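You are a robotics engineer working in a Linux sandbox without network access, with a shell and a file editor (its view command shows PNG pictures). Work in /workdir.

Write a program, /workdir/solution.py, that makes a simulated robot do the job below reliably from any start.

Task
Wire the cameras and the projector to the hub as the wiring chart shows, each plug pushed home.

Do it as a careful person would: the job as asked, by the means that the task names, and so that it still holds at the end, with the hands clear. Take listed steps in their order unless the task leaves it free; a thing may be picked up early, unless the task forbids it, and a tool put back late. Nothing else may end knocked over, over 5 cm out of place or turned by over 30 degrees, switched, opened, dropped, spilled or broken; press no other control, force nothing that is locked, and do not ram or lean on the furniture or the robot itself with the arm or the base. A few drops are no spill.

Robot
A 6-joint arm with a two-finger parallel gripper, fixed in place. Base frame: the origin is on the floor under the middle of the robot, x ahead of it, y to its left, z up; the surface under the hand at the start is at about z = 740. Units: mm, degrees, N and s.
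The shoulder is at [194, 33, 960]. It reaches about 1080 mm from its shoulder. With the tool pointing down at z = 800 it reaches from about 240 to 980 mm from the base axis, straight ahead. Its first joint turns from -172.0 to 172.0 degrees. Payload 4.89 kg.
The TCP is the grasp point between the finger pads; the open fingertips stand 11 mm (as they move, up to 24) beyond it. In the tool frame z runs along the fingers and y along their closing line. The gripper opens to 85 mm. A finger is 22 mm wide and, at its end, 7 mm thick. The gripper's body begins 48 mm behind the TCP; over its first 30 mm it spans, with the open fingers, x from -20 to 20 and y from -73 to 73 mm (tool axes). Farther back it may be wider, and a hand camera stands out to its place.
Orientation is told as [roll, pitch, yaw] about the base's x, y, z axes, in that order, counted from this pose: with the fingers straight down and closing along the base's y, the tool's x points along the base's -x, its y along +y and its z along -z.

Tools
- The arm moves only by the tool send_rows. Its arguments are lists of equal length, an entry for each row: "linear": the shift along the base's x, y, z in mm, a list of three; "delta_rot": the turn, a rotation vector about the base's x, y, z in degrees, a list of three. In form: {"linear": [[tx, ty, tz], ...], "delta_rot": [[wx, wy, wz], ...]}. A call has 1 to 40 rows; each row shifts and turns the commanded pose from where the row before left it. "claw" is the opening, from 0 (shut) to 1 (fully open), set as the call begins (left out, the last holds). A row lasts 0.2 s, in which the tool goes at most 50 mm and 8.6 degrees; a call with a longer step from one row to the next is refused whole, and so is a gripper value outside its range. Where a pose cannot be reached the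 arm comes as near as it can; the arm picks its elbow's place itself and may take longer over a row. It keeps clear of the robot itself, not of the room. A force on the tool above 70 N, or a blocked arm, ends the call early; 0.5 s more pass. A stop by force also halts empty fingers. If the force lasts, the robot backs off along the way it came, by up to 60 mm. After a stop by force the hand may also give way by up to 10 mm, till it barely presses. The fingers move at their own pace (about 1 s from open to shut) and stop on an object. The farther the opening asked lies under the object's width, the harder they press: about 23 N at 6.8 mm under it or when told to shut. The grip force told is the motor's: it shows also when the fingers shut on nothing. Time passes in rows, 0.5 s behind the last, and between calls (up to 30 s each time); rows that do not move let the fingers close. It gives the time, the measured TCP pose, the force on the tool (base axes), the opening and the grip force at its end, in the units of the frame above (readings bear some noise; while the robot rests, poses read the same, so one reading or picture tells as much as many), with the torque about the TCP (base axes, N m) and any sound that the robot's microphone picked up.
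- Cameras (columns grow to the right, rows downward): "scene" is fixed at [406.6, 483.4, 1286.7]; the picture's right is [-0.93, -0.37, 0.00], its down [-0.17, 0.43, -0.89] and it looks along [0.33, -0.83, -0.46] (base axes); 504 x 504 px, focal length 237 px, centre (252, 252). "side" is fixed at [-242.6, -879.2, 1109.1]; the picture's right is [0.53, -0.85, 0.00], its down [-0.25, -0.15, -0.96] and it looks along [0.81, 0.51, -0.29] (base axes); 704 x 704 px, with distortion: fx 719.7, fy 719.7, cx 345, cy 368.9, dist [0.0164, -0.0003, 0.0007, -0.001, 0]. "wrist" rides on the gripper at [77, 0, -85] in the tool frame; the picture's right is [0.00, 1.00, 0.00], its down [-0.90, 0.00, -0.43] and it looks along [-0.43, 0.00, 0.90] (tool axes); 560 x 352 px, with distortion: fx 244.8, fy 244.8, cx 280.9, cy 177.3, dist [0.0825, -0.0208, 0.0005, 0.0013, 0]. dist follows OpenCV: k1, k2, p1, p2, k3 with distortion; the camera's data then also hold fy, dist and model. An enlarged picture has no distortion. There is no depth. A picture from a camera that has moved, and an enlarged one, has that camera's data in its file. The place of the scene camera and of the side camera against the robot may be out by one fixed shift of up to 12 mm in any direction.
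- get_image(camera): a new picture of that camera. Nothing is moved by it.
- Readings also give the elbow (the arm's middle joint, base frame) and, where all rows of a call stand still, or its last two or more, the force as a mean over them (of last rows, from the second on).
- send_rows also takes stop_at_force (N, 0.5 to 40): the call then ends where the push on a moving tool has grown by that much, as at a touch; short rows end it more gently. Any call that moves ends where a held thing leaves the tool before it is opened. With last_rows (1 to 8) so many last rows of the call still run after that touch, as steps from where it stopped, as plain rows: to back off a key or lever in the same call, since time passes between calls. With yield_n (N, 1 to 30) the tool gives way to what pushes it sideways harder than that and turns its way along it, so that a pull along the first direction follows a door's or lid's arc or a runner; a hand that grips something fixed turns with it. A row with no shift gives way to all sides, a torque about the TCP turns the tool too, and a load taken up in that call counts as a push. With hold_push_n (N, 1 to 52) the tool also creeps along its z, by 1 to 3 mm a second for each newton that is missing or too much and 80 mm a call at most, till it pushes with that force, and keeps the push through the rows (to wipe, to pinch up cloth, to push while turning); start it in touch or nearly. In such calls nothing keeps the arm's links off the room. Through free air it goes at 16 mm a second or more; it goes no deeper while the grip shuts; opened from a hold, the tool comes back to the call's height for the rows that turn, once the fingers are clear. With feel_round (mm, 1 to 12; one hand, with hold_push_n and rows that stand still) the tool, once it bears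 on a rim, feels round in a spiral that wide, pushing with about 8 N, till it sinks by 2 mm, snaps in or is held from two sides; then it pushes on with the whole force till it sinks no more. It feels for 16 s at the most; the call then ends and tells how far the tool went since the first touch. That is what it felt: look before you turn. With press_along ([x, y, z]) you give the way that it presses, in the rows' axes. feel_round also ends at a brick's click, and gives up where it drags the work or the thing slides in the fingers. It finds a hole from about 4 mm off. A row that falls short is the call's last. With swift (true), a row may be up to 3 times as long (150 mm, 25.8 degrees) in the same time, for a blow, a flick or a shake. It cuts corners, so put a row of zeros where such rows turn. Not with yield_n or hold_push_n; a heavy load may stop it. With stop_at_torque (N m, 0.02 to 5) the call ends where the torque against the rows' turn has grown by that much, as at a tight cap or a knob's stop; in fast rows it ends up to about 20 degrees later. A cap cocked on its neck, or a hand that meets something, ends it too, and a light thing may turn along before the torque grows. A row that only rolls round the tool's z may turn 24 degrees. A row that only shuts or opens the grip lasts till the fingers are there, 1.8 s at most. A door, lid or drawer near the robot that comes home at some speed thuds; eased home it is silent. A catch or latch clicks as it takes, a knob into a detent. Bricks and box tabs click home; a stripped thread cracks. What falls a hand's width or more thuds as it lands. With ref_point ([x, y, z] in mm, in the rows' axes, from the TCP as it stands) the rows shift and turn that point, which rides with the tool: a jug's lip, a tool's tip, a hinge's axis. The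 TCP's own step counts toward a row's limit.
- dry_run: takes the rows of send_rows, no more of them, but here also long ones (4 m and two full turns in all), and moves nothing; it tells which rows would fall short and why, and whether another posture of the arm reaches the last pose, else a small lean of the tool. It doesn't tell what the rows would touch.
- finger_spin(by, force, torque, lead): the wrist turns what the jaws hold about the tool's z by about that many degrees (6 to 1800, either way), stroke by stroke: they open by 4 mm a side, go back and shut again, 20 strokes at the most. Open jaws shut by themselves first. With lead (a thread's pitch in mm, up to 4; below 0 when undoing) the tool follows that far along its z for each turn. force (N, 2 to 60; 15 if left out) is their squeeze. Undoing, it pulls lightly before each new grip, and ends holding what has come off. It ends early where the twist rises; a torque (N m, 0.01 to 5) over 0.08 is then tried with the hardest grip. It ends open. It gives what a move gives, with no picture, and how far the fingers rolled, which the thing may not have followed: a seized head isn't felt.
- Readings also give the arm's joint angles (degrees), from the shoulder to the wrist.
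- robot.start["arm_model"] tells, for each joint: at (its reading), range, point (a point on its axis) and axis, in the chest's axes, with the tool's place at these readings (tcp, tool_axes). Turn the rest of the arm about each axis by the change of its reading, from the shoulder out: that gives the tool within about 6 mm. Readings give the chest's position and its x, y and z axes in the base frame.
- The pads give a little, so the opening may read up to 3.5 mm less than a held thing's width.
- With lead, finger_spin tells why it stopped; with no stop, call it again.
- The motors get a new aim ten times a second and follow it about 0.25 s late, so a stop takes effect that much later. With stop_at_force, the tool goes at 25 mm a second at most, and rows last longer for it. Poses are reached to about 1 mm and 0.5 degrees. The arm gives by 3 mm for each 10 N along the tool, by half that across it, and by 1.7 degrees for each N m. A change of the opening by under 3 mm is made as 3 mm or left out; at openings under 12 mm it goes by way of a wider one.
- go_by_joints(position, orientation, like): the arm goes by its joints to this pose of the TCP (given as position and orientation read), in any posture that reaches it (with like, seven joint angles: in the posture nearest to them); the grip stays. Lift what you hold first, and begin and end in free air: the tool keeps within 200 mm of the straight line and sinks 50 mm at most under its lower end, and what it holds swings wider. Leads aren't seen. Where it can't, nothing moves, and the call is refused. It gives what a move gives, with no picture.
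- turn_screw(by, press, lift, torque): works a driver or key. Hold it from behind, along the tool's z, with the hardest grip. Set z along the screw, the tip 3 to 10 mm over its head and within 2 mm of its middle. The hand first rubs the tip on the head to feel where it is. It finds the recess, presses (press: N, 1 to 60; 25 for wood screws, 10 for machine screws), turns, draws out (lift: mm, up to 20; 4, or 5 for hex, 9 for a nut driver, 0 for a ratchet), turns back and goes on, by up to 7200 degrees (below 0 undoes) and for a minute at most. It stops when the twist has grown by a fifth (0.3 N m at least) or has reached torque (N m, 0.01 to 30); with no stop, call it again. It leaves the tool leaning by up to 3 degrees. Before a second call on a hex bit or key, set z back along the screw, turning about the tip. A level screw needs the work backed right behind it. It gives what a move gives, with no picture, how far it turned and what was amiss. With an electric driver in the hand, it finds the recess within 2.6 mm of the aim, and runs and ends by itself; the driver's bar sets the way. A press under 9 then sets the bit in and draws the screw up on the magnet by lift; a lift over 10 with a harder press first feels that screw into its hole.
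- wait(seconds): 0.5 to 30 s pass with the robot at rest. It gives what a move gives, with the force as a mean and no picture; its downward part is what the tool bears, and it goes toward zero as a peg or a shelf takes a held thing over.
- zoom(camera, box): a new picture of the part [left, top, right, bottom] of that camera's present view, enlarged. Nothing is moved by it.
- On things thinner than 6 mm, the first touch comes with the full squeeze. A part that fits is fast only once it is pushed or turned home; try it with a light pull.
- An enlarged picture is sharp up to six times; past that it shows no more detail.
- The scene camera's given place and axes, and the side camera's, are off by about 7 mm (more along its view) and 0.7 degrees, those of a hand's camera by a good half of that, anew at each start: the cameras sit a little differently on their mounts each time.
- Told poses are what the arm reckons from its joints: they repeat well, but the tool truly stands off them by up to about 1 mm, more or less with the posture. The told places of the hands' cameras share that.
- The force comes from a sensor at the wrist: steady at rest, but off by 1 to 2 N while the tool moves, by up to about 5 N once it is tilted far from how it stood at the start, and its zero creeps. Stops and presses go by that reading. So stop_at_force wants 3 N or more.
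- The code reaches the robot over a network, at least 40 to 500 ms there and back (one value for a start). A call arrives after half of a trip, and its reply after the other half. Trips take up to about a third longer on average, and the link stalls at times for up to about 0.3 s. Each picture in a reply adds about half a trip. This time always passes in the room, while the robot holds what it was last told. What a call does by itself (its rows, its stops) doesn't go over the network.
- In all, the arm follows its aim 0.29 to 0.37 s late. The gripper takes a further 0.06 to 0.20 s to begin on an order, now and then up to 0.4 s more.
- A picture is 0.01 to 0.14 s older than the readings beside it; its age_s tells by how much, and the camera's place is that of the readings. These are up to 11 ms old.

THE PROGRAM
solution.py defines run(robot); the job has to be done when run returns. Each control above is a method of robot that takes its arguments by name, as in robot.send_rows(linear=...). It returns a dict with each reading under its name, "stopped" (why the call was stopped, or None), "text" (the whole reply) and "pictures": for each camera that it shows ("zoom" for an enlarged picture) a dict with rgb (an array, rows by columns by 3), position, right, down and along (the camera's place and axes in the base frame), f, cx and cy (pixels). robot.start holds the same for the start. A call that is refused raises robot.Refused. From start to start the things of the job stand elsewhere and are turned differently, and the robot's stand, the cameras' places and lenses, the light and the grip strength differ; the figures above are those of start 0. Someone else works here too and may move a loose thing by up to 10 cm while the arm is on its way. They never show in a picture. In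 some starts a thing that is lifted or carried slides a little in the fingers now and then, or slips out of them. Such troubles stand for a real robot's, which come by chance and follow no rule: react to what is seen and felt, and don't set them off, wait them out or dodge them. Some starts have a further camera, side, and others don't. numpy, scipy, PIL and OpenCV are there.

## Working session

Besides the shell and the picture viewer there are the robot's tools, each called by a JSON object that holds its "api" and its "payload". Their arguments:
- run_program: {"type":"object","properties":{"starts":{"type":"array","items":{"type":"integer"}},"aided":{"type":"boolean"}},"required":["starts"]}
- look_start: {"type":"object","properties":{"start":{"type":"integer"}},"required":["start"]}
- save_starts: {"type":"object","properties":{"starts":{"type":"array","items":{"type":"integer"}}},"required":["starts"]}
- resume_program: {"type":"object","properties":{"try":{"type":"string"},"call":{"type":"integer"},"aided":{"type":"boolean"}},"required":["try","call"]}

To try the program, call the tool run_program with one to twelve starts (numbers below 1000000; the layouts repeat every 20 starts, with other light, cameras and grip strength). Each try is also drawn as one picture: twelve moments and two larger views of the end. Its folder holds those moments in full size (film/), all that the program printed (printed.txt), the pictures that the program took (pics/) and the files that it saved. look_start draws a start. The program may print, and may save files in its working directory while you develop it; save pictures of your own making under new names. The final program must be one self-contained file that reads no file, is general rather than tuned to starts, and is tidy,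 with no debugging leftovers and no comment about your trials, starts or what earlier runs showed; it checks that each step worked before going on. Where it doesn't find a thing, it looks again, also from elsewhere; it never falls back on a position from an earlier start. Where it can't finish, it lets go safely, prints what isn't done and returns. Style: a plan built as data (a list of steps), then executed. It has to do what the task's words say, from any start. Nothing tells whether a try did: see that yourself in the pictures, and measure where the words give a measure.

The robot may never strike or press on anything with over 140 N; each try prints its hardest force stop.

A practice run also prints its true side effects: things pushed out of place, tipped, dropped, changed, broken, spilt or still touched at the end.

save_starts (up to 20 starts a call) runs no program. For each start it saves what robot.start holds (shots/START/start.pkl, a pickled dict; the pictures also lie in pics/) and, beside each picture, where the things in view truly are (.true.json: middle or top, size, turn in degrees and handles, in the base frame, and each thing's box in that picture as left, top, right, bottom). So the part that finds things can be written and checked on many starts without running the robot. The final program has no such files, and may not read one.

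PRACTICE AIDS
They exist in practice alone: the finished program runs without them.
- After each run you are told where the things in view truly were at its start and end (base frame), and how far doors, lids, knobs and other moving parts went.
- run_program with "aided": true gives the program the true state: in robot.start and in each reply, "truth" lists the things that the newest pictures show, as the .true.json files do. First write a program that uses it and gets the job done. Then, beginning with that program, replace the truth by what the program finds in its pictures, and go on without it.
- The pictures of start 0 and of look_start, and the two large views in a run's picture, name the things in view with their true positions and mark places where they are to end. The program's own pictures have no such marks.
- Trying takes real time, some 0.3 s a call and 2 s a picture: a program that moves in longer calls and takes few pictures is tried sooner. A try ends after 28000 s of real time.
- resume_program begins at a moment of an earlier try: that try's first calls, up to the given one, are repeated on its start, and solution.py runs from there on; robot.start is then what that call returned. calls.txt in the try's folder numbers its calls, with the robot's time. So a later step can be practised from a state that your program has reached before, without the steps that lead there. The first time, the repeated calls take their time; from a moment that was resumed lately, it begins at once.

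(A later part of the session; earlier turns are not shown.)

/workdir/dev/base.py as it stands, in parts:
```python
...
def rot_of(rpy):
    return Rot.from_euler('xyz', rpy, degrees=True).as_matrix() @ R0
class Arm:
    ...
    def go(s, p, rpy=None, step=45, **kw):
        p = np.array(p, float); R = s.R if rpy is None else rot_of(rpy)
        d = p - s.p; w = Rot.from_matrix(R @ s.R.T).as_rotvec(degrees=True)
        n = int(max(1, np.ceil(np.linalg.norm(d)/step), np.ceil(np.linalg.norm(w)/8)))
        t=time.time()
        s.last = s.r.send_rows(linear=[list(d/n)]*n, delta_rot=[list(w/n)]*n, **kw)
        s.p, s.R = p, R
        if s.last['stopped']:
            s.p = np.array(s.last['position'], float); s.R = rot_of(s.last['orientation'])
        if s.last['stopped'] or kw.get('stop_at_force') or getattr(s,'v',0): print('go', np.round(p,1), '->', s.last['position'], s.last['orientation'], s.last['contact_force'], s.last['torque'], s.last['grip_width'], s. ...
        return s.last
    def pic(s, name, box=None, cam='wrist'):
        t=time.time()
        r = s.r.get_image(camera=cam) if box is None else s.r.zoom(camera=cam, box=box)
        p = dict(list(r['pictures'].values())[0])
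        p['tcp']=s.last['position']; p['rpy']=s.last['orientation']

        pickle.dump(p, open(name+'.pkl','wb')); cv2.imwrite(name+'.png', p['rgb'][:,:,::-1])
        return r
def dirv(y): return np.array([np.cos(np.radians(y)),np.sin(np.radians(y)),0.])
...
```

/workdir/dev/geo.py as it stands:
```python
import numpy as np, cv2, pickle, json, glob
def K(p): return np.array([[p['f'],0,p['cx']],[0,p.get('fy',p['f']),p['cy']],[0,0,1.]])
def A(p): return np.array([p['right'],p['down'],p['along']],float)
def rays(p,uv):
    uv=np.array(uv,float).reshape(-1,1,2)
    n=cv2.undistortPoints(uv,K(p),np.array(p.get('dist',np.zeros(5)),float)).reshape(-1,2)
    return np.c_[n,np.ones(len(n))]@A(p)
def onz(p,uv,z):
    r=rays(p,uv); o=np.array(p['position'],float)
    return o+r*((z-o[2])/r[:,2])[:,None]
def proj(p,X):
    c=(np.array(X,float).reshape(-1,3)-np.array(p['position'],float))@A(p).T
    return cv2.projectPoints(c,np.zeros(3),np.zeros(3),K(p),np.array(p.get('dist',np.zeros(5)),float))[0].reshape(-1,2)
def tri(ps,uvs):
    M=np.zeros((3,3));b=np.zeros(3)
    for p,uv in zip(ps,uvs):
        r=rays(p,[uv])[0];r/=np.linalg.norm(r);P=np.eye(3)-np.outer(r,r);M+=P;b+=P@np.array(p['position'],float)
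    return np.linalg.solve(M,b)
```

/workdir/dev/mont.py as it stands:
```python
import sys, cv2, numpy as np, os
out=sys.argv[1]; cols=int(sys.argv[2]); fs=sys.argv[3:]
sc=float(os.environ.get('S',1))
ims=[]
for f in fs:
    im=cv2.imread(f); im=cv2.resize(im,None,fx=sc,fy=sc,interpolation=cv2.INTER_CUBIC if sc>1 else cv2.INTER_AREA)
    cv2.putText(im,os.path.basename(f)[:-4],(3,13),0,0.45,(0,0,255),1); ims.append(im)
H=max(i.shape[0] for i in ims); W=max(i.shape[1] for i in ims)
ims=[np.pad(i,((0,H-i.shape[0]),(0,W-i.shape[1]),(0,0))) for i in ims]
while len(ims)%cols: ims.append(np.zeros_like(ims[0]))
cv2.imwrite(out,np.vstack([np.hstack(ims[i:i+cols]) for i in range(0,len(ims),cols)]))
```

{"api": "run_program", "payload": {"starts": [0], "aided": true}}

```text
start 0: the program ran to its end; ended at 55 s after 57 calls; force stops 0; side effects: none; picture: runs/005_start0/film.png
truly, at the start (base frame, mm): blue lead middle [397.0, -511.0, 743.0]; blue plug middle [408.0, -395.0, 745.0], turned -16.0 degrees; blue plug middle [452.0, -408.0, 745.0], turned -16.0 degrees; yellow lead middle [264.0, -729.0, 743.0]; yellow plug middle [342.0, -640.0, 745.0], turned -53.0 degrees; yellow plug middle [377.0, -681.0, 745.0], turned -59.0 degrees; white lead middle [616.0, -237.0, 743.0]; white plug middle [667.0, -132.0, 746.0], turned -37.0 degrees; white plug middle [704.0, -160.0, 746.0], turned -37.0 degrees; red lead middle [459.0, -445.0, 747.0]; red plug middle [545.0, -366.0, 746.0], turned -59.0 degrees; red plug middle [568.0, -405.0, 746.0], turned -59.0 degrees; green lead middle [681.0, -313.0, 743.0]; green plug middle [744.0, -215.0, 745.0], turned -44.0 degrees; green plug middle [777.0, -246.0, 745.0], turned -44.0 degrees; purple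 lead middle [291.0, -647.0, 743.0]
truly, at the end (base frame, mm): blue lead middle [389.0, -508.0, 743.0]; blue plug middle [404.0, -394.0, 745.0], turned -27.0 degrees; blue plug middle [452.0, -408.0, 745.0], turned -16.0 degrees; yellow lead middle [264.0, -729.0, 743.0]; yellow plug middle [342.0, -640.0, 745.0], turned -53.0 degrees; yellow plug middle [377.0, -681.0, 745.0], turned -59.0 degrees; white lead middle [616.0, -237.0, 743.0]; white plug middle [667.0, -132.0, 746.0], turned -37.0 degrees; white plug middle [704.0, -160.0, 746.0], turned -37.0 degrees; red lead middle [431.0, -471.0, 758.0]; red plug middle [544.0, -370.0, 746.0], turned -56.0 degrees; red plug middle [513.0, -596.0, 785.0], turned -135.0 degrees; green lead middle [681.0, -313.0, 743.0]; green plug middle [744.0, -215.0, 745.0], turned -44.0 degrees; green plug middle [777.0, -246.0, 745.0], turned -44.0 degrees; purple lead middle [291.0, -647.0, 743.0]
1.9 None
STEP 21 [-23.   -0.1  -0.4] [-5.1 -0.  -0.5] [0.11, 0.08, 0.0] []
go [ 508.1 -591.4  804.6] -> [506.0, -589.5, 804.3] [-0.4, -0.1, -45.2] [-5.0, 5.0, 1.3] [0.11, 0.06, 0.0] 11.9 None
STEP 20 [-22.8  -0.1  -0.4] [-7.1 -0.1  1.2] [0.1, 0.03, 0.0] []
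go [ 508.8 -592.1  804.6] -> [506.9, -590.1, 804.1] [-0.3, -0.1, -45.1] [-4.7, 5.7, 1.7] [0.14, 0.04, 0.01] 11.9 None
STEP 19 [-21.7   0.2  -0.5] [-7.4  0.6  1.7] [0.13, 0.03, 0.01] []
go [ 509.5 -592.8  804.6] -> [507.3, -590.5, 804.1] [-0.3, 0.0, -45.1] [-5.8, 7.3, 2.0] [0.17, 0.12, 0.03] 11.9 None
STEP 18 [-21.2   0.1  -0.5] [-9.3  1.4  2. ] [0.13, 0.15, 0.03] []
go [ 510.2 -593.5  804.6] -> [507.4, -590.9, 804.4] [-0.3, 0.1, -45.1] [-6.5, 8.2, 1.9] [0.16, 0.12, 0.03] 11.9 None
STEP 17 [-20.8  -0.1  -0.2] [-10.2   1.1   1.7] [0.18, 0.14, 0.03] []
go [ 510.9 -594.2  804.6] -> [508.0, -591.5, 804.4] [-0.4, 0.2, -45.2] [-9.1, 9.4, 2.0] [0.15, 0.19, -0.01] 11.9 None
STEP 16 [-20.   -0.1  -0.2] [-13.1   0.2   2.1] [0.14, 0.19, -0.01] []
go [ 511.6 -594.9  804.6] -> [508.2, -591.7, 804.4] [-0.4, 0.3, -45.2] [-9.9, 10.2, 2.3] [0.13, 0.23, -0.01] 11.9 None
STEP 15 [-19.7  -0.1  -0.2] [-14.   -0.    2.3] [0.17, 0.22, -0.01] []
go [ 512.3 -595.7  804.6] -> [510.7, -593.9, 804.2] [-0.3, 0.0, -45.2] [-4.5, 4.9, 0.7] [0.15, 0.13, 0.0] 11.9 None
STEP 14 [-16.2   0.1  -0.4] [-6.9  0.2  0.9] [0.13, 0.1, 0.01] []
go [ 513.  -596.4  804.6] -> [511.1, -594.3, 804.2] [-0.3, 0.1, -45.1] [-5.5, 6.3, 1.6] [0.2, 0.16, 0.01] 11.9 None
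STEP 13 [-15.8   0.1  -0.4] [-8.3  0.4  1.7] [0.21, 0.14, 0.01] []
go [ 513.7 -597.1  804.6] -> [511.1, -594.3, 804.3] [-0.3, 0.1, -45.1] [-6.4, 7.3, 1.8] [0.2, 0.16, 0.01] 11.9 None
STEP 12 [-15.8   0.1  -0.4] [-9.6  0.7  1.7] [0.19, 0.19, 0.01] []
go [ 510.9 -594.2  804.6] -> [511.0, -594.2, 804.1] [-0.4, -0.3, -45.1] [-0.2, 0.6, -0.8] [0.1, 0.12, 0.0] 11.9 None
go [ 510.9 -594.2  804.6] -> [510.6, -593.4, 805.1] [-0.4, -0.3, -45.1] [-0.4, -0.6, -0.1] [0.08, -0.04, 0.0] 25.1 None
go [ 510.9 -594.2  844.6] -> [510.4, -593.5, 844.9] [-0.4, -0.3, -45.1] [0.1, -0.3, -0.5] [0.05, 0.01, -0.02] 25.1 None
go [ 437.4 -520.7 1004.6] -> [437.0, -520.2, 1004.9] [-0.2, -0.2, -45.1] [0.3, -0.4, -0.4] [0.09, 0.03, -0.01] 85.3 None
[{'name': 'red plug', 'centre': [544.0, -370.0, 746.0], 'size': [12.0, 12.0, 46.0], 'yaw': -56.0, 'tilt': 90, 'foot_top_z': [740.0, 752.0]}, {'name': 'red plug', 'centre': [513.0, -596.0, 785.0], 'size': [12.0, 12.0, 46.0], 'yaw': -135.0, 'tilt': 91, 'foot_top_z': [779.0, 791.0]}]
```

```bash
cd /workdir/runs/005_start0; head -c 4500 printed.txt; cat calls.txt | sed -n 30,48p | cut -c1-200; python3 ../../dev/mont.py ../../pics/m.png 3 pre.png g0.png g1.png i0.png i1.png i2.png i0f.png o1.png
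```

```text
[{'name': 'red plug', 'centre': [545.0, -366.0, 746.0], 'size': [12.0, 12.0, 46.0], 'yaw': -59.0, 'tilt': 90, 'foot_top_z': [740.0, 752.0]}, {'name': 'red plug', 'centre': [568.0, -405.0, 746.0], 'size': [12.0, 12.0, 46.0], 'yaw': -59.0, 'tilt': 90, 'foot_top_z': [740.0, 752.0]}]
go [ 565.9 -406.3  755. ] -> [566.4, -406.6, 763.7] [0.2, 0.2, 31.1] [0.1, 0.2, 1.2] [0.04, 0.05, 0.0] 29.2 stopped in row 1: the force on the tool changed by as much as was asked; the commanded pose now lies on the row's line, as far along as the tool got
go [ 565.9 -406.3  765.5] -> [565.4, -405.7, 765.5] [0.2, 0.2, 31.1] [0.5, -0.2, -0.7] [0.04, 0.06, -0.01] 29.2 None
go [ 565.9 -406.3  765.5] -> [565.3, -405.7, 765.6] [0.2, 0.2, 31.1] [0.2, -0.5, -0.7] [0.1, 0.01, -0.01] 11.9 None
go [ 565.9 -406.3  830. ] -> [565.3, -406.0, 830.0] [0.2, 0.2, 31.1] [0.1, -0.3, 0.0] [0.05, -0.01, -0.01] 11.9 None
go [ 479.8 -563.1  834.6] -> [479.0, -562.7, 833.8] [-0.3, -0.3, -45.2] [0.3, -0.2, -0.1] [0.03, 0.0, 0.01] 11.9 None
go [ 501.  -584.3  804.6] -> [500.8, -583.6, 804.6] [-0.4, -0.4, -45.1] [0.3, -0.2, 0.0] [0.04, 0.01, 0.0] 11.9 None
time_s: 15.6
position: [500.8, -583.4, 804.6]
orientation: [-0.3, -0.4, -45.1]
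contact_force: [0.1, 0.1, 0.1]
mean force: [0.11, -0.26, -0.03]
torque: [0.01, 0.0, -0.01]
grip_width: 11.9
grip_force: 22.5
joint angles: [-63.4, 43.7, 0.0, 80.7, 124.9, 90.2, -18.3]
elbow: [198.1, -259.0, 1267.1]
chest position: [0.2, 0.2, 960.1]
chest axes: [[1.0, 0.0, 0.0], [0.0, 1.0, 0.0], [0.0, 0.0, 1.0]]
go [ 503.1 -586.5  804.6] -> [503.0, -585.8, 804.9] [-0.3, -0.4, -45.1] [0.0, -0.4, -0.2] [0.08, 0.0, 0.01] 11.9 None
STEP 27 [-27.6   0.2   0.2] [ 0.4 -0.1 -0.2] [0.09, 0.02, 0.0] []
go [ 503.8 -587.2  804.6] -> [503.1, -586.8, 804.7] [-0.3, -0.4, -45.1] [0.5, -0.6, 0.1] [0.11, 0.06, -0.01] 11.9 None
STEP 26 [-26.8  -0.3   0.1] [ 0.6 -0.6 -0.2] [0.15, 0.0, -0.01] []
go [ 504.5 -587.9  804.6] -> [504.2, -587.2, 804.4] [-0.4, -0.3, -45.2] [-1.8, -0.2, -0.4] [0.05, -0.15, 0.0] 11.9 None
STEP 25 [-25.8   0.2  -0.2] [-1.2 -1.6 -1. ] [0.09, 0.03, -0.03] []
go [ 505.2 -588.6  804.6] -> [504.4, -587.9, 804.1] [-0.3, -0.3, -45.1] [-0.7, 0.9, -0.4] [0.11, -0.02, 0.0] 11.9 None
STEP 24 [-25.1  -0.1  -0.5] [-0.9  0.5 -0.6] [0.12, -0.07, 0.01] []
go [ 506.  -589.3  804.6] -> [504.9, -588.2, 804.2] [-0.4, -0.2, -45.2] [-2.2, 1.0, -1.4] [0.12, 0.07, -0.03] 11.9 None
STEP 23 [-24.5   0.   -0.4] [-2.5 -0.8 -1.5] [0.1, 0.05, -0.03] []
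go [ 506.7 -590.   804.6] -> [505.5, -589.0, 804.2] [-0.4, -0.2, -45.2] [-3.1, 2.9, 0.6] [0.09, 0.04, 0.0] 11.9 None
STEP 22 [-23.5  -0.1  -0.4] [-4.1 -0.4  0.7] [0.12, 0.03, 0.0] []
go [ 507.4 -590.7  804.6] -> [505.9, -589.4, 804.3] [-0.4, -0.1, -45.2] [-3.7, 3.8, -0.6] [0.09, 0.08, 0.0] 11.9 None
STEP 21 [-23.   -0.1  -0.4] [-5.1 -0.  -0.5] [0.11, 0.08, 0.0] []
go [ 508.1 -591.4  804.6] -> [506.0, -589.5, 804.3] [-0.4, -0.1, -45.2] [-5.0, 5.0, 1.3] [0.11, 0.06, 0.0] 11.9 None
STEP 20 [-22.8  -0.1  -0.4] [-7.1 -0.1  1.2] [0.1, 0.03, 0.0] []
go [ 508.8 -592.1  804.6] -> [506.9, -590.1, 804.1] [-0.3, -0.1, -45.1] [-4.7, 5.7, 1.7] [0.14, 0.04, 0.01] 11.9 None
STEP 19 [-21.7   0.2  -0.5] [-7.4  0.6  1.7] [0.13, 0.03, 0.01] []
go [ 509.5 -592.8  804.6] -> [507.3, -590.5, 804.1] [-0.3, 0.0, -45.1] [-5.8, 7.3, 2.0] [0.17, 0.12, 0.03] 11.9 None
STEP 18 [-21.2   0.1  -0.5] [-9.3  1.4  2. ] [0.13, 0.15, 0.03] []
go [ 510.2 -593.5  804.6] -> [507.4, -590.9, 804.4] [-0.3, 0.1, -45.1] [-6.5, 8.2, 1.9] [0.16, 0.12, 0.03] 11.9 None
STEP 17 [-20.8  -0.1  -0.2] [-10.2   1.1   1.7] [0.18, 0.14, 0.03] []
go [ 510.9 -594.2  804.6] -> [508.0, -591.5, 804.4] [-0.4, 0.2, -45.2] [-9.1, 9.4, 2.0] [0.15, 0.19, -0.01] 11.9 None
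STEP 16 [-20.   -0.1  -0.2] [-13.1   0.2   2.1] [0.14, 0.19, -0.01] []
go [ 511.6 -594.9  804.6] -> [508.2, -591.7, 804.4] [-0.4, 0.3, -45.2] [-9.9, 10.2, 2.3] [0.13, 0.23, -0.01] 11.9 None
STEP 15 [-19.7  -0.1  -0.2] [-14.   -0.    2.3] [0.17, 0.22, -0.01] []
go [ 512.3 -595.7  804.6] -> [510.7, -593.9, 804.2] [-0.3, 0.0, -45.2] [-4.5, 4.9, 0.7] [0.15, 0.13, 0.0] 11.9 None
STEP 14 [-16.2   0.1  -0.4] [-6.9  0.2  0.9] [0.13, 0.1, 0.01] []
go [ 513.  -596.4  804.6] -> [511.1, -594.3, 804.2] [-0.3, 0.1, -45.1] [-5.5, 6.3, 1.6] [0.2, 0.16, 0.01] 11.9 None
STEP 13 [-15.8   0.1  -0.4] [-8.3  0.4  1.7] [0.21, 0.14, 0.01] []
go [ 513.7 -597.1  804.6] -> [511.1, -594.3, 804.3] [-0.3, 0.1, -45.1] [-6.4, 7.3, 1.8] [0.2, 0.16, 0.01] 11.9 None
STEP 12 [-15.8   0.1  -0.4] [-9.6  0.7  1.7] [0.19, 0.19, 0.01] []
go [ 510.9 -594.2  8030 30.3 s wait
31 31.3 s send_rows
32 32.4 s wait
33 33.4 s send_rows
34 34.5 s wait
35 35.5 s send_rows
36 36.5 s wait
37 37.5 s send_rows
38 38.6 s wait
39 39.6 s send_rows
40 40.7 s wait
41 41.7 s send_rows
42 42.8 s wait
43 43.7 s send_rows
44 44.8 s wait
45 45.8 s send_rows
46 46.9 s wait
47 47.9 s send_rows
48 49.0 s wait
```

View /workdir/pics/m.png

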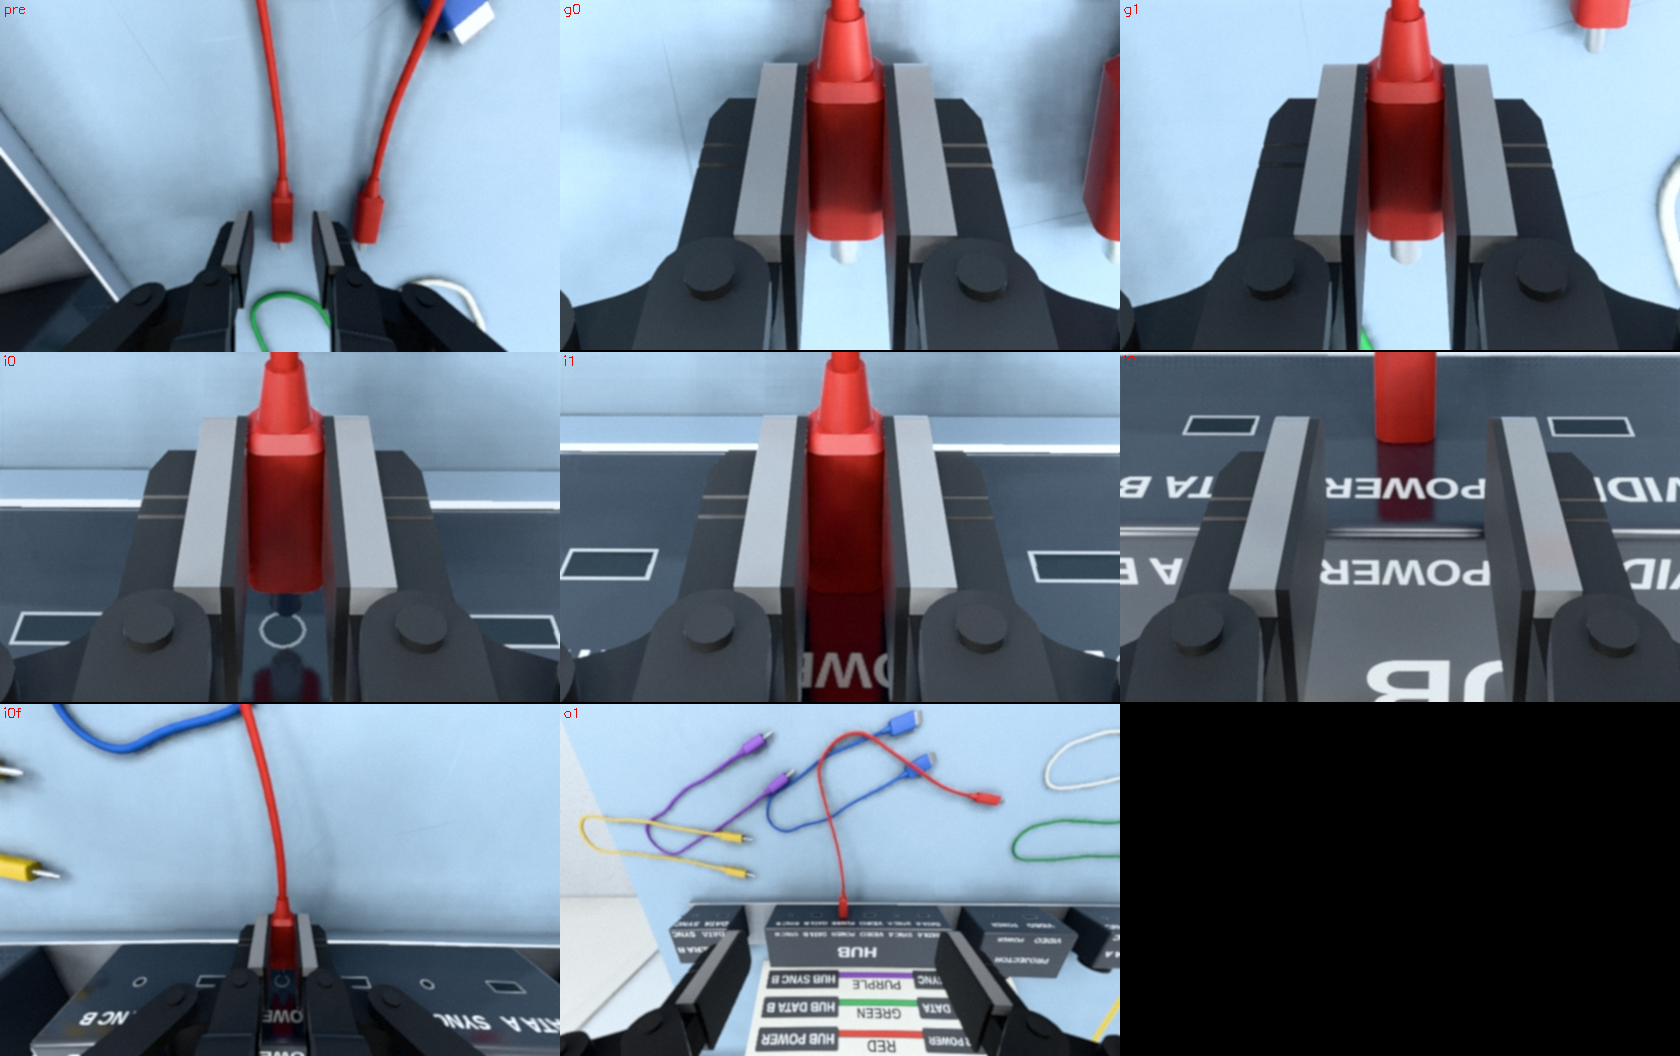

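```bash
cd /workdir && sed -i "s/if s.last\['stopped'\] or kw.get('stop_at_force') or getattr(s,'v',0)/if getattr(s,'v',0)/" dev/base.py && cat dev/base.py > solution.py && cat >> solution.py <<'EOF'
KEYS=('time_s','position','orientation','contact_force','mean force','torque','grip_','joint','elbow','chest')
def extra(r): return [x for x in r['text'].split('\n') if not x.startswith(KEYS)]
def run(robot):
    a = Arm(robot)
    yaw=-45.0; n=dirv(yaw); l=dirv(yaw+90)
    S0=np.array([468.48,-659.29,785.15])
    def rep(tag,S):
        r=a.last; f=np.array(r['contact_force']); p=np.array(r['position'])-S
        print(tag,np.round([p@n,p@l,p[2]],1),np.round([f@n,f@l,f[2]],1),r['grip_width'],[e[:150] for e in extra(r) if 'by as much as was asked' not in e])
    for nm,c,y,back,s,h,tip in (('g',[777,-246,0],46,2.0,38,5.5,8.5),('y',[377,-681,0],31,4.5,152,5.5,14),('w',[704,-160,0],53,2.0,114,6,8.5)):
        c=np.array(c,float); d=dirv(y); g=c-back*d
        a.go(g+880*Z,[0,0,y],claw=0.38)
        a.go(g+765.5*Z); a.go(g+765.5*Z,claw=0); a.go(g+880*Z)
        S=S0+s*l+(25.5-h)*Z
        a.go(S-70*n+70*Z,[0,0,yaw])
        st=16.5+tip+3
        a.go(S-st*n); a.pic(nm+'0',[221,190,341,300])
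        for dl,dz in ((0,0),(1,0),(-1,0),(1.5,0),(-1.5,0),(2.2,0),(0,1),(0,-1),(0,1.5),(0,-1.5),(0,2.2),(0,-2.2)):
            o=dl*l+dz*Z
            a.go(S-st*n+o); rep('   from',S); a.go(S-(st-9)*n+o,step=3,stop_at_force=5); rep(f'{nm} {dl} {dz}',S)
            a.go(S-st*n+o)
        o=2.2*l+2*Z
        a.go(S-st*n+o); a.go(S-(st-9)*n+o,step=3,stop_at_force=4)
        a.last=robot.send_rows(linear=[[0,0,0]]*2,delta_rot=[[0,0,0]]*2,hold_push_n=22,feel_round=5,press_along=list(n))
        print(extra(a.last), a.last['time_s']); rep('feel',S); a.p=np.array(a.last['position']); a.pic(nm+'1',[221,190,341,300])
        p=a.p.copy()
        if nm!='w':
          for k in range(1,9):
            a.go(p-1.5*k*n); rep('pull',S)
          a.go(p+8*n,step=2,stop_at_force=25); rep('push',S)
          a.p=np.array(a.last['position']); a.go(a.p)
        a.go(a.p,claw=0.38); a.go(a.p+80*Z)
    a.go(S-120*n+200*Z,claw=1); a.pic('o1'); a.pic('s1',cam='side')
EOF
```

```text
(no output)
```

{"api": "run_program", "payload": {"starts": [0]}}

```text
start 0: the program ran to its end; ended at 239 s after 170 calls; force stops 2, the hardest at 70 N; side effects: none; picture: runs/006_start0/film.png
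truly, at the start (base frame, mm): blue lead middle [397.0, -511.0, 743.0]; blue plug middle [408.0, -395.0, 745.0], turned -16.0 degrees; blue plug middle [452.0, -408.0, 745.0], turned -16.0 degrees; yellow lead middle [264.0, -729.0, 743.0]; yellow plug middle [342.0, -640.0, 745.0], turned -53.0 degrees; yellow plug middle [377.0, -681.0, 745.0], turned -59.0 degrees; white lead middle [616.0, -237.0, 743.0]; white plug middle [667.0, -132.0, 746.0], turned -37.0 degrees; white plug middle [704.0, -160.0, 746.0], turned -37.0 degrees; red lead middle [459.0, -445.0, 747.0]; red plug middle [545.0, -366.0, 746.0], turned -59.0 degrees; red plug middle [568.0, -405.0, 746.0], turned -59.0 degrees; green lead middle [681.0, -313.0, 743.0]; green plug middle [744.0, -215.0, 745.0], turned -44.0 degrees; green plug middle [777.0, -246.0, 745.0], turned -44.0 degrees; purple lead middle [291.0, -647.0, 743.0]
truly, at the end (base frame, mm): blue lead middle [397.0, -511.0, 743.0]; blue plug middle [404.0, -393.0, 745.0], turned -14.0 degrees; blue plug middle [452.0, -408.0, 745.0], turned -17.0 degrees; yellow lead middle [264.0, -729.0, 743.0]; yellow plug middle [342.0, -640.0, 746.0], turned -53.0 degrees; yellow plug middle [376.0, -680.0, 745.0], turned -58.0 degrees; white lead middle [478.0, -410.0, 756.0]; white plug middle [571.0, -261.0, 746.0], turned -38.0 degrees; white plug middle [537.0, -566.0, 785.0], turned -136.0 degrees; red lead middle [458.0, -445.0, 747.0]; red plug middle [543.0, -365.0, 746.0], turned -60.0 degrees; red plug middle [568.0, -406.0, 746.0], turned -59.0 degrees; green lead middle [482.0, -459.0, 757.0]; green plug middle [634.0, -371.0, 745.0], turned -70.0 degrees; green plug middle [483.0, -617.0, 785.0], turned -141.0 degrees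; purple lead middle [291.0, -647.0, 743.0]
o far: 2, the hardest at 70 N']
   from [-27.7   0.8   0.8] [ 0.8 -0.1 -0.4] 20.0 ['stops so far: 2, the hardest at 70 N']
w 1 0 [-23.6   0.8   0.2] [ 0.2 -0.8 -2. ] 20.0 ['stops so far: 2, the hardest at 70 N']
   from [-28.3  -1.   -0. ] [ 0.6  0.1 -0.3] 20.0 ['stops so far: 2, the hardest at 70 N']
w -1 0 [-22.1  -0.6   0.2] [-1.3  0.6 -0.6] 20.0 ['stops so far: 2, the hardest at 70 N']
   from [-28.2   1.2  -0.1] [ 1.2  0.1 -0.6] 20.0 ['stops so far: 2, the hardest at 70 N']
w 1.5 0 [-23.8   0.8   0.1] [-0.5 -0.2 -0.7] 20.0 ['stops so far: 2, the hardest at 70 N']
   from [-27.6  -0.6  -0. ] [ 0.4  0.1 -0.3] 20.0 ['stops so far: 2, the hardest at 70 N']
w -1.5 0 [-21.8  -0.5   0.1] [-1.3  0.1 -0.6] 20.0 ['stops so far: 2, the hardest at 70 N']
   from [-27.5   1.8   0.1] [0.2 0.2 0.1] 20.0 ['stops so far: 2, the hardest at 70 N']
w 2.2 0 [-24.1   1.9  -0. ] [-0.9  0.1  0.1] 20.0 ['stops so far: 2, the hardest at 70 N']
   from [-27.9  -0.2   0.6] [0.6 0.  0.1] 20.0 ['stops so far: 2, the hardest at 70 N']
w 0 1 [-22.   -0.1   0.2] [-1.7  0.6 -0.6] 20.0 ['stops so far: 2, the hardest at 70 N']
   from [-27.6   0.1   0.1] [ 0.6 -0.3  0.2] 20.0 ['stops so far: 2, the hardest at 70 N']
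w 0 -1 [-22.1  -0.1   0.1] [-1.6  0.6  0.2] 20.0 ['stops so far: 2, the hardest at 70 N']
   from [-27.8  -0.1   1. ] [ 0.8 -0.1 -0.2] 20.0 ['stops so far: 2, the hardest at 70 N']
w 0 1.5 [-22.   -0.    0.2] [-1.  -0.  -0.3] 20.0 ['stops so far: 2, the hardest at 70 N']
   from [-27.6   0.3  -0.8] [ 0.7 -0.1  0.1] 20.0 ['stops so far: 2, the hardest at 70 N']
w 0 -1.5 [-23.9   0.3   0.1] [0.4 0.2 1.4] 20.0 ['stops so far: 2, the hardest at 70 N']
   from [-28.1   0.1   1.5] [ 0.4  0.4 -0.2] 20.0 ['stops so far: 2, the hardest at 70 N']
w 0 2.2 [-24.1  -0.2   1.2] [ 0.1  0.8 -1. ] 20.0 ['stops so far: 2, the hardest at 70 N']
   from [-27.5   0.1  -1.8] [0.8 0.1 0.2] 20.0 ['stops so far: 2, the hardest at 70 N']
w 0 -2.2 [-23.7  -0.3  -1.8] [-0.2 -0.1 -0.6] 20.0 ['stops so far: 2, the hardest at 70 N']
['the tool went since the first touch: [4.0, -8.0, 0.7]', 'stops so far: 2, the hardest at 70 N', 'stopped in row 2: it sank and bears again, or is held from two sides; the commanded pose is now the measured one'] 234.3
feel [-15.3  -0.2   3.1] [-1.7  0.7  0.6] 20.0 ['the tool went since the first touch: [4.0, -8.0, 0.7]', 'stops so far: 2, the hardest at 70 N', 'stopped in row 2: it sank and bears again, or is held from two sides; the commanded pose is now the measured one']
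```

```bash
cd /workdir/runs/006_start0; grep -v '^   from' printed.txt | sed "s/'stops so far[^']*'//" | head -46 | cut -c1-260; python3 ../../dev/mont.py ../../pics/m.png 3 g0.png g1.png y0.png w0.png w1.png o1.png
```

```text
g 0 0 [-21.1  -0.1  -0.8] [-1.1 -0.4 -0.5] 17.3 []
g 1 0 [-23.    1.   -0.4] [-0.1 -0.4 -0.8] 17.3 []
g -1 0 [-23.2  -0.4  -0.2] [-0.2  0.5 -2.4] 17.3 []
g 1.5 0 [-23.2   1.5   1. ] [-0.5  0.5 -0.2] 17.3 []
g -1.5 0 [-23.2  -2.   -0.1] [-0.1 -0.  -0.3] 16.7 []
g 2.2 0 [-23.2   2.2  -0.4] [-0.3  0.7 -0.5] 16.7 []
g 0 1 [-21.4  -0.    0.5] [-1.6  0.5 -2. ] 16.7 []
g 0 -1 [-21.1  -0.2   0.2] [-1.3 -0.4 -0.6] 16.7 []
g 0 1.5 [-20.9   0.    0.2] [-1.1 -0.  -1.1] 16.7 []
g 0 -1.5 [-23.1   0.5   0.4] [-0.6 -0.6 -0.1] 16.7 []
g 0 2.2 [-22.9   0.2   0.6] [ 0.6  0.3 -0.8] 16.7 []
g 0 -2.2 [-23.3  -0.1  -0. ] [0.  0.1 1.7] 16.7 []
['the tool went since the first touch: [4.3, -7.8, 2.4]', 'stopped in row 2: it sank and bears again, or is held from two sides; the commanded pose is now the measured one'] 67.4
feel [-14.2  -0.2   3. ] [-2.8 -1.3  0.5] 16.7 ['the tool went since the first touch: [4.3, -7.8, 2.4]', 'stopped in row 2: it sank and bears again, or is held from two sides; the commanded pose is now the measured one']
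pull [-14.5  -0.1   3. ] [ 1.8 -2.  -0.8] 16.7 []
pull [-15.4  -0.1   3.1] [ 5.1  0.6 -0.6] 16.7 []
pull [-18.3  -0.2   3.4] [-0.6  0.2  2.4] 16.7 []
pull [-19.7  -0.7   2.1] [0.2 0.2 0. ] 16.7 []
pull [-21.5   0.2   2.5] [0.6 0.  0. ] 16.7 []
pull [-22.9  -0.4   2.1] [ 0.5 -0.2  0.2] 16.7 []
pull [-25.   -0.5   3. ] [ 0.3 -0.3  0.4] 16.7 []
pull [-25.9   0.2   2.4] [ 0.1 -0.2  0.4] 16.7 []
push [-14.9  -0.4   3.1] [-0.9  0.1  1.4] 16.7 []
y 0 0 [-25.4   0.3   0.2] [0.1 0.4 0. ] 10.8 []
y 1 0 [-25.4   1.4  -0.1] [ 0.2  0.2 -0.2] 10.8 []
y -1 0 [-25.4  -0.4  -0.1] [0.3 0.  0. ] 10.8 []
y 1.5 0 [-25.3   1.7   0.1] [0.6 0.1 0.4] 10.8 []
y -1.5 0 [-25.1  -1.2  -0.4] [0.1 0.2 0.3] 10.8 []
y 2.2 0 [-25.3   2.3  -0.1] [0.2 0.2 0.1] 10.8 []
y 0 1 [-25.8   0.4   0.6] [ 0.4  0.  -0.4] 10.8 []
y 0 -1 [-25.4  -0.1  -0.9] [ 0.1  0.3 -0.5] 10.8 []
y 0 1.5 [-25.6   0.    1.6] [ 0.6 -0.1  0.3] 10.8 []
y 0 -1.5 [-25.4  -0.2  -1.4] [0.4 0.2 0. ] 10.8 []
y 0 2.2 [-25.9   0.    2.1] [ 0.3 -0.3 -0.2] 10.8 []
y 0 -2.2 [-25.6   0.5  -2. ] [ 0.3 -0.1 -0.1] 10.8 []
['the tool went since the first touch: [-3.0, -3.0, 9.4]', ] 154.2
feel [-10.6  -2.1  11.6] [-8.2  6.8  3.1] 10.0 ['the tool went since the first touch: [-3.0, -3.0, 9.4]', ]
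pull [-10.5  -4.1  11.5] [-3.7  2.6  2.7] 10.5 []
pull [-10.8  -5.1  11.2] [ 0.7  0.3 -0.5] 10.8 []
pull [-12.3  -5.3  11.4] [ 0.6 -0.1 -0.4] 10.8 []
pull [-14.3  -4.6  11.2] [ 0.6  0.4 -0.4] 10.8 []
pull [-15.5  -5.2  10.4] [ 0.6 -0.1 -0.2] 10.8 []
pull [-17.2  -4.6  11.1] [ 0.5 -0.1  0. ] 10.8 []
pull [-18.6  -5.1  11. ] [ 0.4  0.2 -0.5] 10.8 []
pull [-20.8  -5.1  11.2] [ 0.4  0.2 -0.6] 10.8 []
push [-10.5  -5.3  10.5] [-2.4  0.6  0.8] 10.8 []
```

View /workdir/pics/m.png

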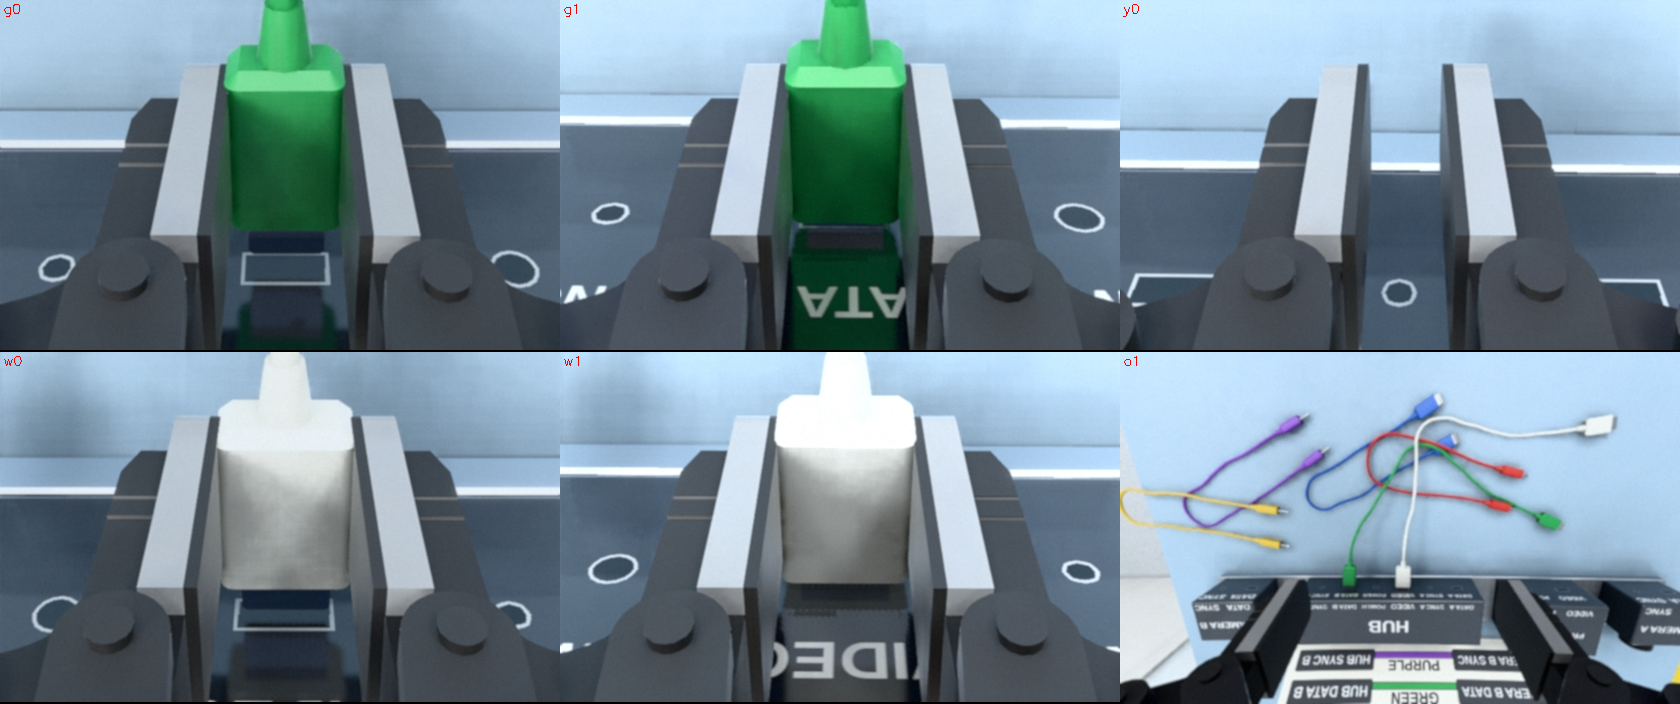

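```bash
cd /workdir; python3 -c "
import sys; sys.path.insert(0,'dev')
from geo import *
for n in ('g0','g1','w0','w1'):
    p=pickle.load(open(f'runs/006_start0/{n}.pkl','rb')); print(n,p['tcp'],p['rpy'],p['position'],p['f'],p['cx'],p['cy'])
"; ls runs/006_start0/film; python3 -c "
import cv2
im=cv2.imread('/workdir/runs/006_start0/film.png'); print(im.shape)"
```

```text
g0 [475.4, -612.8, 804.4] [0.1, 0.1, -45.0] [ 420.8 -558.6  888.9] 795.5 279.7 -41.2
g1 [485.2, -622.5, 808.1] [0.1, 9.1, -44.5] [ 440.6 -578.4  903.8] 795.5 279.7 -41.2
w0 [529.8, -559.4, 804.9] [0.0, -0.2, -45.1] [ 475.4 -504.5  889.1] 795.5 279.7 -41.2
w1 [538.1, -568.0, 807.7] [-0.2, 7.6, -45.0] [ 491.9 -521.5  902. ] 795.5 279.7 -41.2
00_0s.png
01_18s.png
02_35s.png
03_46s.png
04_67s.png
05_84s.png
06_103s.png
07_124s.png
08_154s.png
09_174s.png
10_205s.png
11_239s.png
(1000, 1280, 3)
```

View /workdir/runs/006_start0/film.png

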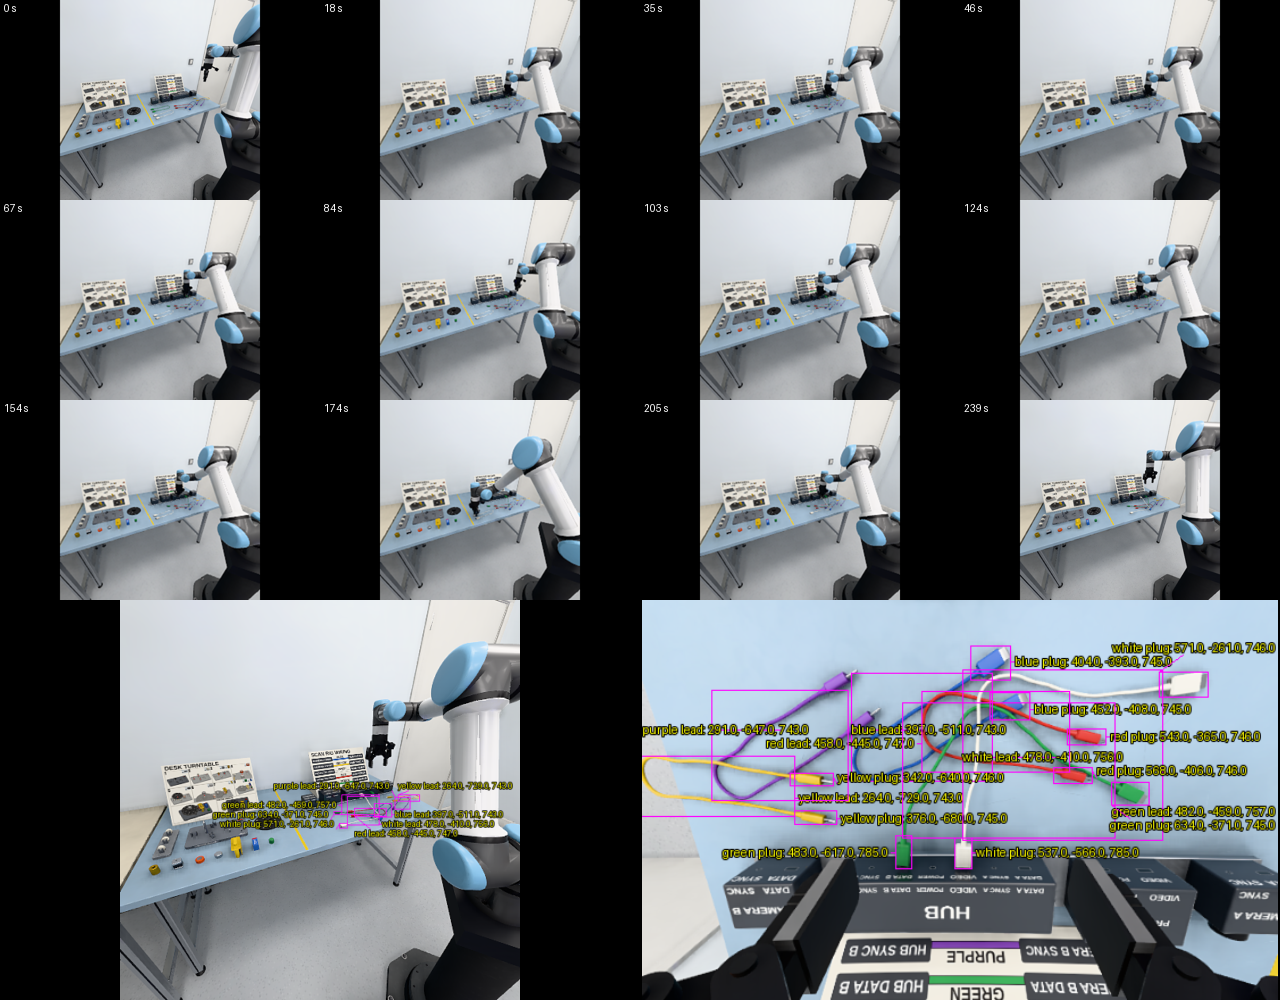

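```bash
cd /workdir && cat dev/base.py > solution.py && cat >> solution.py <<'EOF'
def run(robot):
    a = Arm(robot)
    P=robot.start['pictures']['side']
    p=np.array([450,-350,1000.]); v=p-P['position']; y=np.degrees(np.arctan2(v[1],v[0]))
    if abs(y+40)>90: y=(y+360)%360-180
    for nm,yy,w in (('a',y,0.14),('b',y,0.38),('c',y,1.0),('d',y-90 if y>-40 else y+90,0.3)):
        a.go(p,[0,0,yy],claw=w); robot.wait(seconds=1.5)
        X=p+70*Z-P['position']; u=P['cx']+P['f']*(X@P['right'])/(X@P['along']); vv=P['cy']+P['f']*(X@P['down'])/(X@P['along'])
        h=P['f']*125/np.linalg.norm(X)
        a.pic(nm,[int(u-h),max(0,int(vv-h)),int(u+h),int(vv+h)],cam='side')
EOF
```

```text
(no output)
```

{"api": "run_program", "payload": {"starts": [9]}}

```text
start 9: the program ran to its end; ended at 19 s after 12 calls; force stops 0; side effects: none; picture: runs/007_start9/film.png
truly, at the start (base frame, mm): blue lead middle [323.0, -538.0, 743.0]; blue plug middle [408.0, -457.0, 745.0], turned -58.0 degrees; blue plug middle [432.0, -496.0, 745.0], turned -58.0 degrees; yellow lead middle [251.0, -857.0, 743.0]; yellow plug middle [280.0, -741.0, 745.0], turned -25.0 degrees; yellow plug middle [322.0, -761.0, 745.0], turned -25.0 degrees; white lead middle [553.0, -422.0, 743.0]; white plug middle [552.0, -305.0, 746.0], turned -11.0 degrees; white plug middle [597.0, -313.0, 746.0], turned -11.0 degrees; red lead middle [455.0, -648.0, 743.0]; red plug middle [464.0, -531.0, 746.0], turned -16.0 degrees; red plug middle [509.0, -543.0, 746.0], turned -16.0 degrees; green lead middle [569.0, -521.0, 744.0]; green plug middle [637.0, -439.0, 745.0], turned -53.0 degrees; green plug middle [664.0, -476.0, 745.0], turned -53.0 degrees; purple lead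 middle [147.0, -686.0, 743.0]
truly, at the end (base frame, mm): blue lead middle [323.0, -538.0, 743.0]; blue plug middle [408.0, -457.0, 745.0], turned -58.0 degrees; blue plug middle [432.0, -496.0, 745.0], turned -58.0 degrees; yellow lead middle [251.0, -857.0, 743.0]; yellow plug middle [280.0, -741.0, 745.0], turned -25.0 degrees; yellow plug middle [322.0, -761.0, 745.0], turned -25.0 degrees; white lead middle [553.0, -422.0, 743.0]; white plug middle [552.0, -305.0, 746.0], turned -11.0 degrees; white plug middle [597.0, -313.0, 746.0], turned -11.0 degrees; red lead middle [455.0, -648.0, 743.0]; red plug middle [464.0, -531.0, 746.0], turned -16.0 degrees; red plug middle [509.0, -543.0, 746.0], turned -16.0 degrees; green lead middle [569.0, -521.0, 744.0]; green plug middle [637.0, -439.0, 745.0], turned -53.0 degrees; green plug middle [664.0, -476.0, 745.0], turned -53.0 degrees; purple lead middle [147.0, -686.0, 743.0]
```

```bash
cd /workdir; cat > dev/m3.py <<'EOF'
import sys; sys.path.insert(0,'dev')
from geo import *
from base import rot_of
ims=[]
for nm in 'abcd':
    p=pickle.load(open(f'runs/007_start9/{nm}.pkl','rb')); R=rot_of(p['rpy']); ax=R[:,0] if nm=='d' else R[:,1]
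    uu,vv=np.meshgrid(np.arange(-110,110,0.55),np.arange(-180,45,0.55))
    X=np.array(p['tcp'])+uu[...,None]*ax+vv[...,None]*R[:,2]
    uv=proj(p,X.reshape(-1,3)).reshape(*uu.shape,2).astype(np.float32)
    im=cv2.remap(p['rgb'],uv[...,0],uv[...,1],cv2.INTER_CUBIC)[:,:,::-1]
    im=(255*(im/255.)**0.6).astype(np.uint8).copy()
    for t in range(-100,110,20): cv2.line(im,(int((t+110)/.55),0),(int((t+110)/.55),500),(0,160,255)); cv2.putText(im,str(t),(int((t+110)/.55),10),0,0.35,(0,0,255))
    for t in range(-160,45,20): cv2.line(im,(0,int((t+180)/.55)),(500,int((t+180)/.55)),(0,160,255)); cv2.putText(im,str(t),(0,int((t+180)/.55)),0,0.35,(0,0,255))
    ims.append(im)
cv2.imwrite('pics/m.png',np.hstack(ims))
EOF
python3 dev/m3.py
```

```text
(no output)
```

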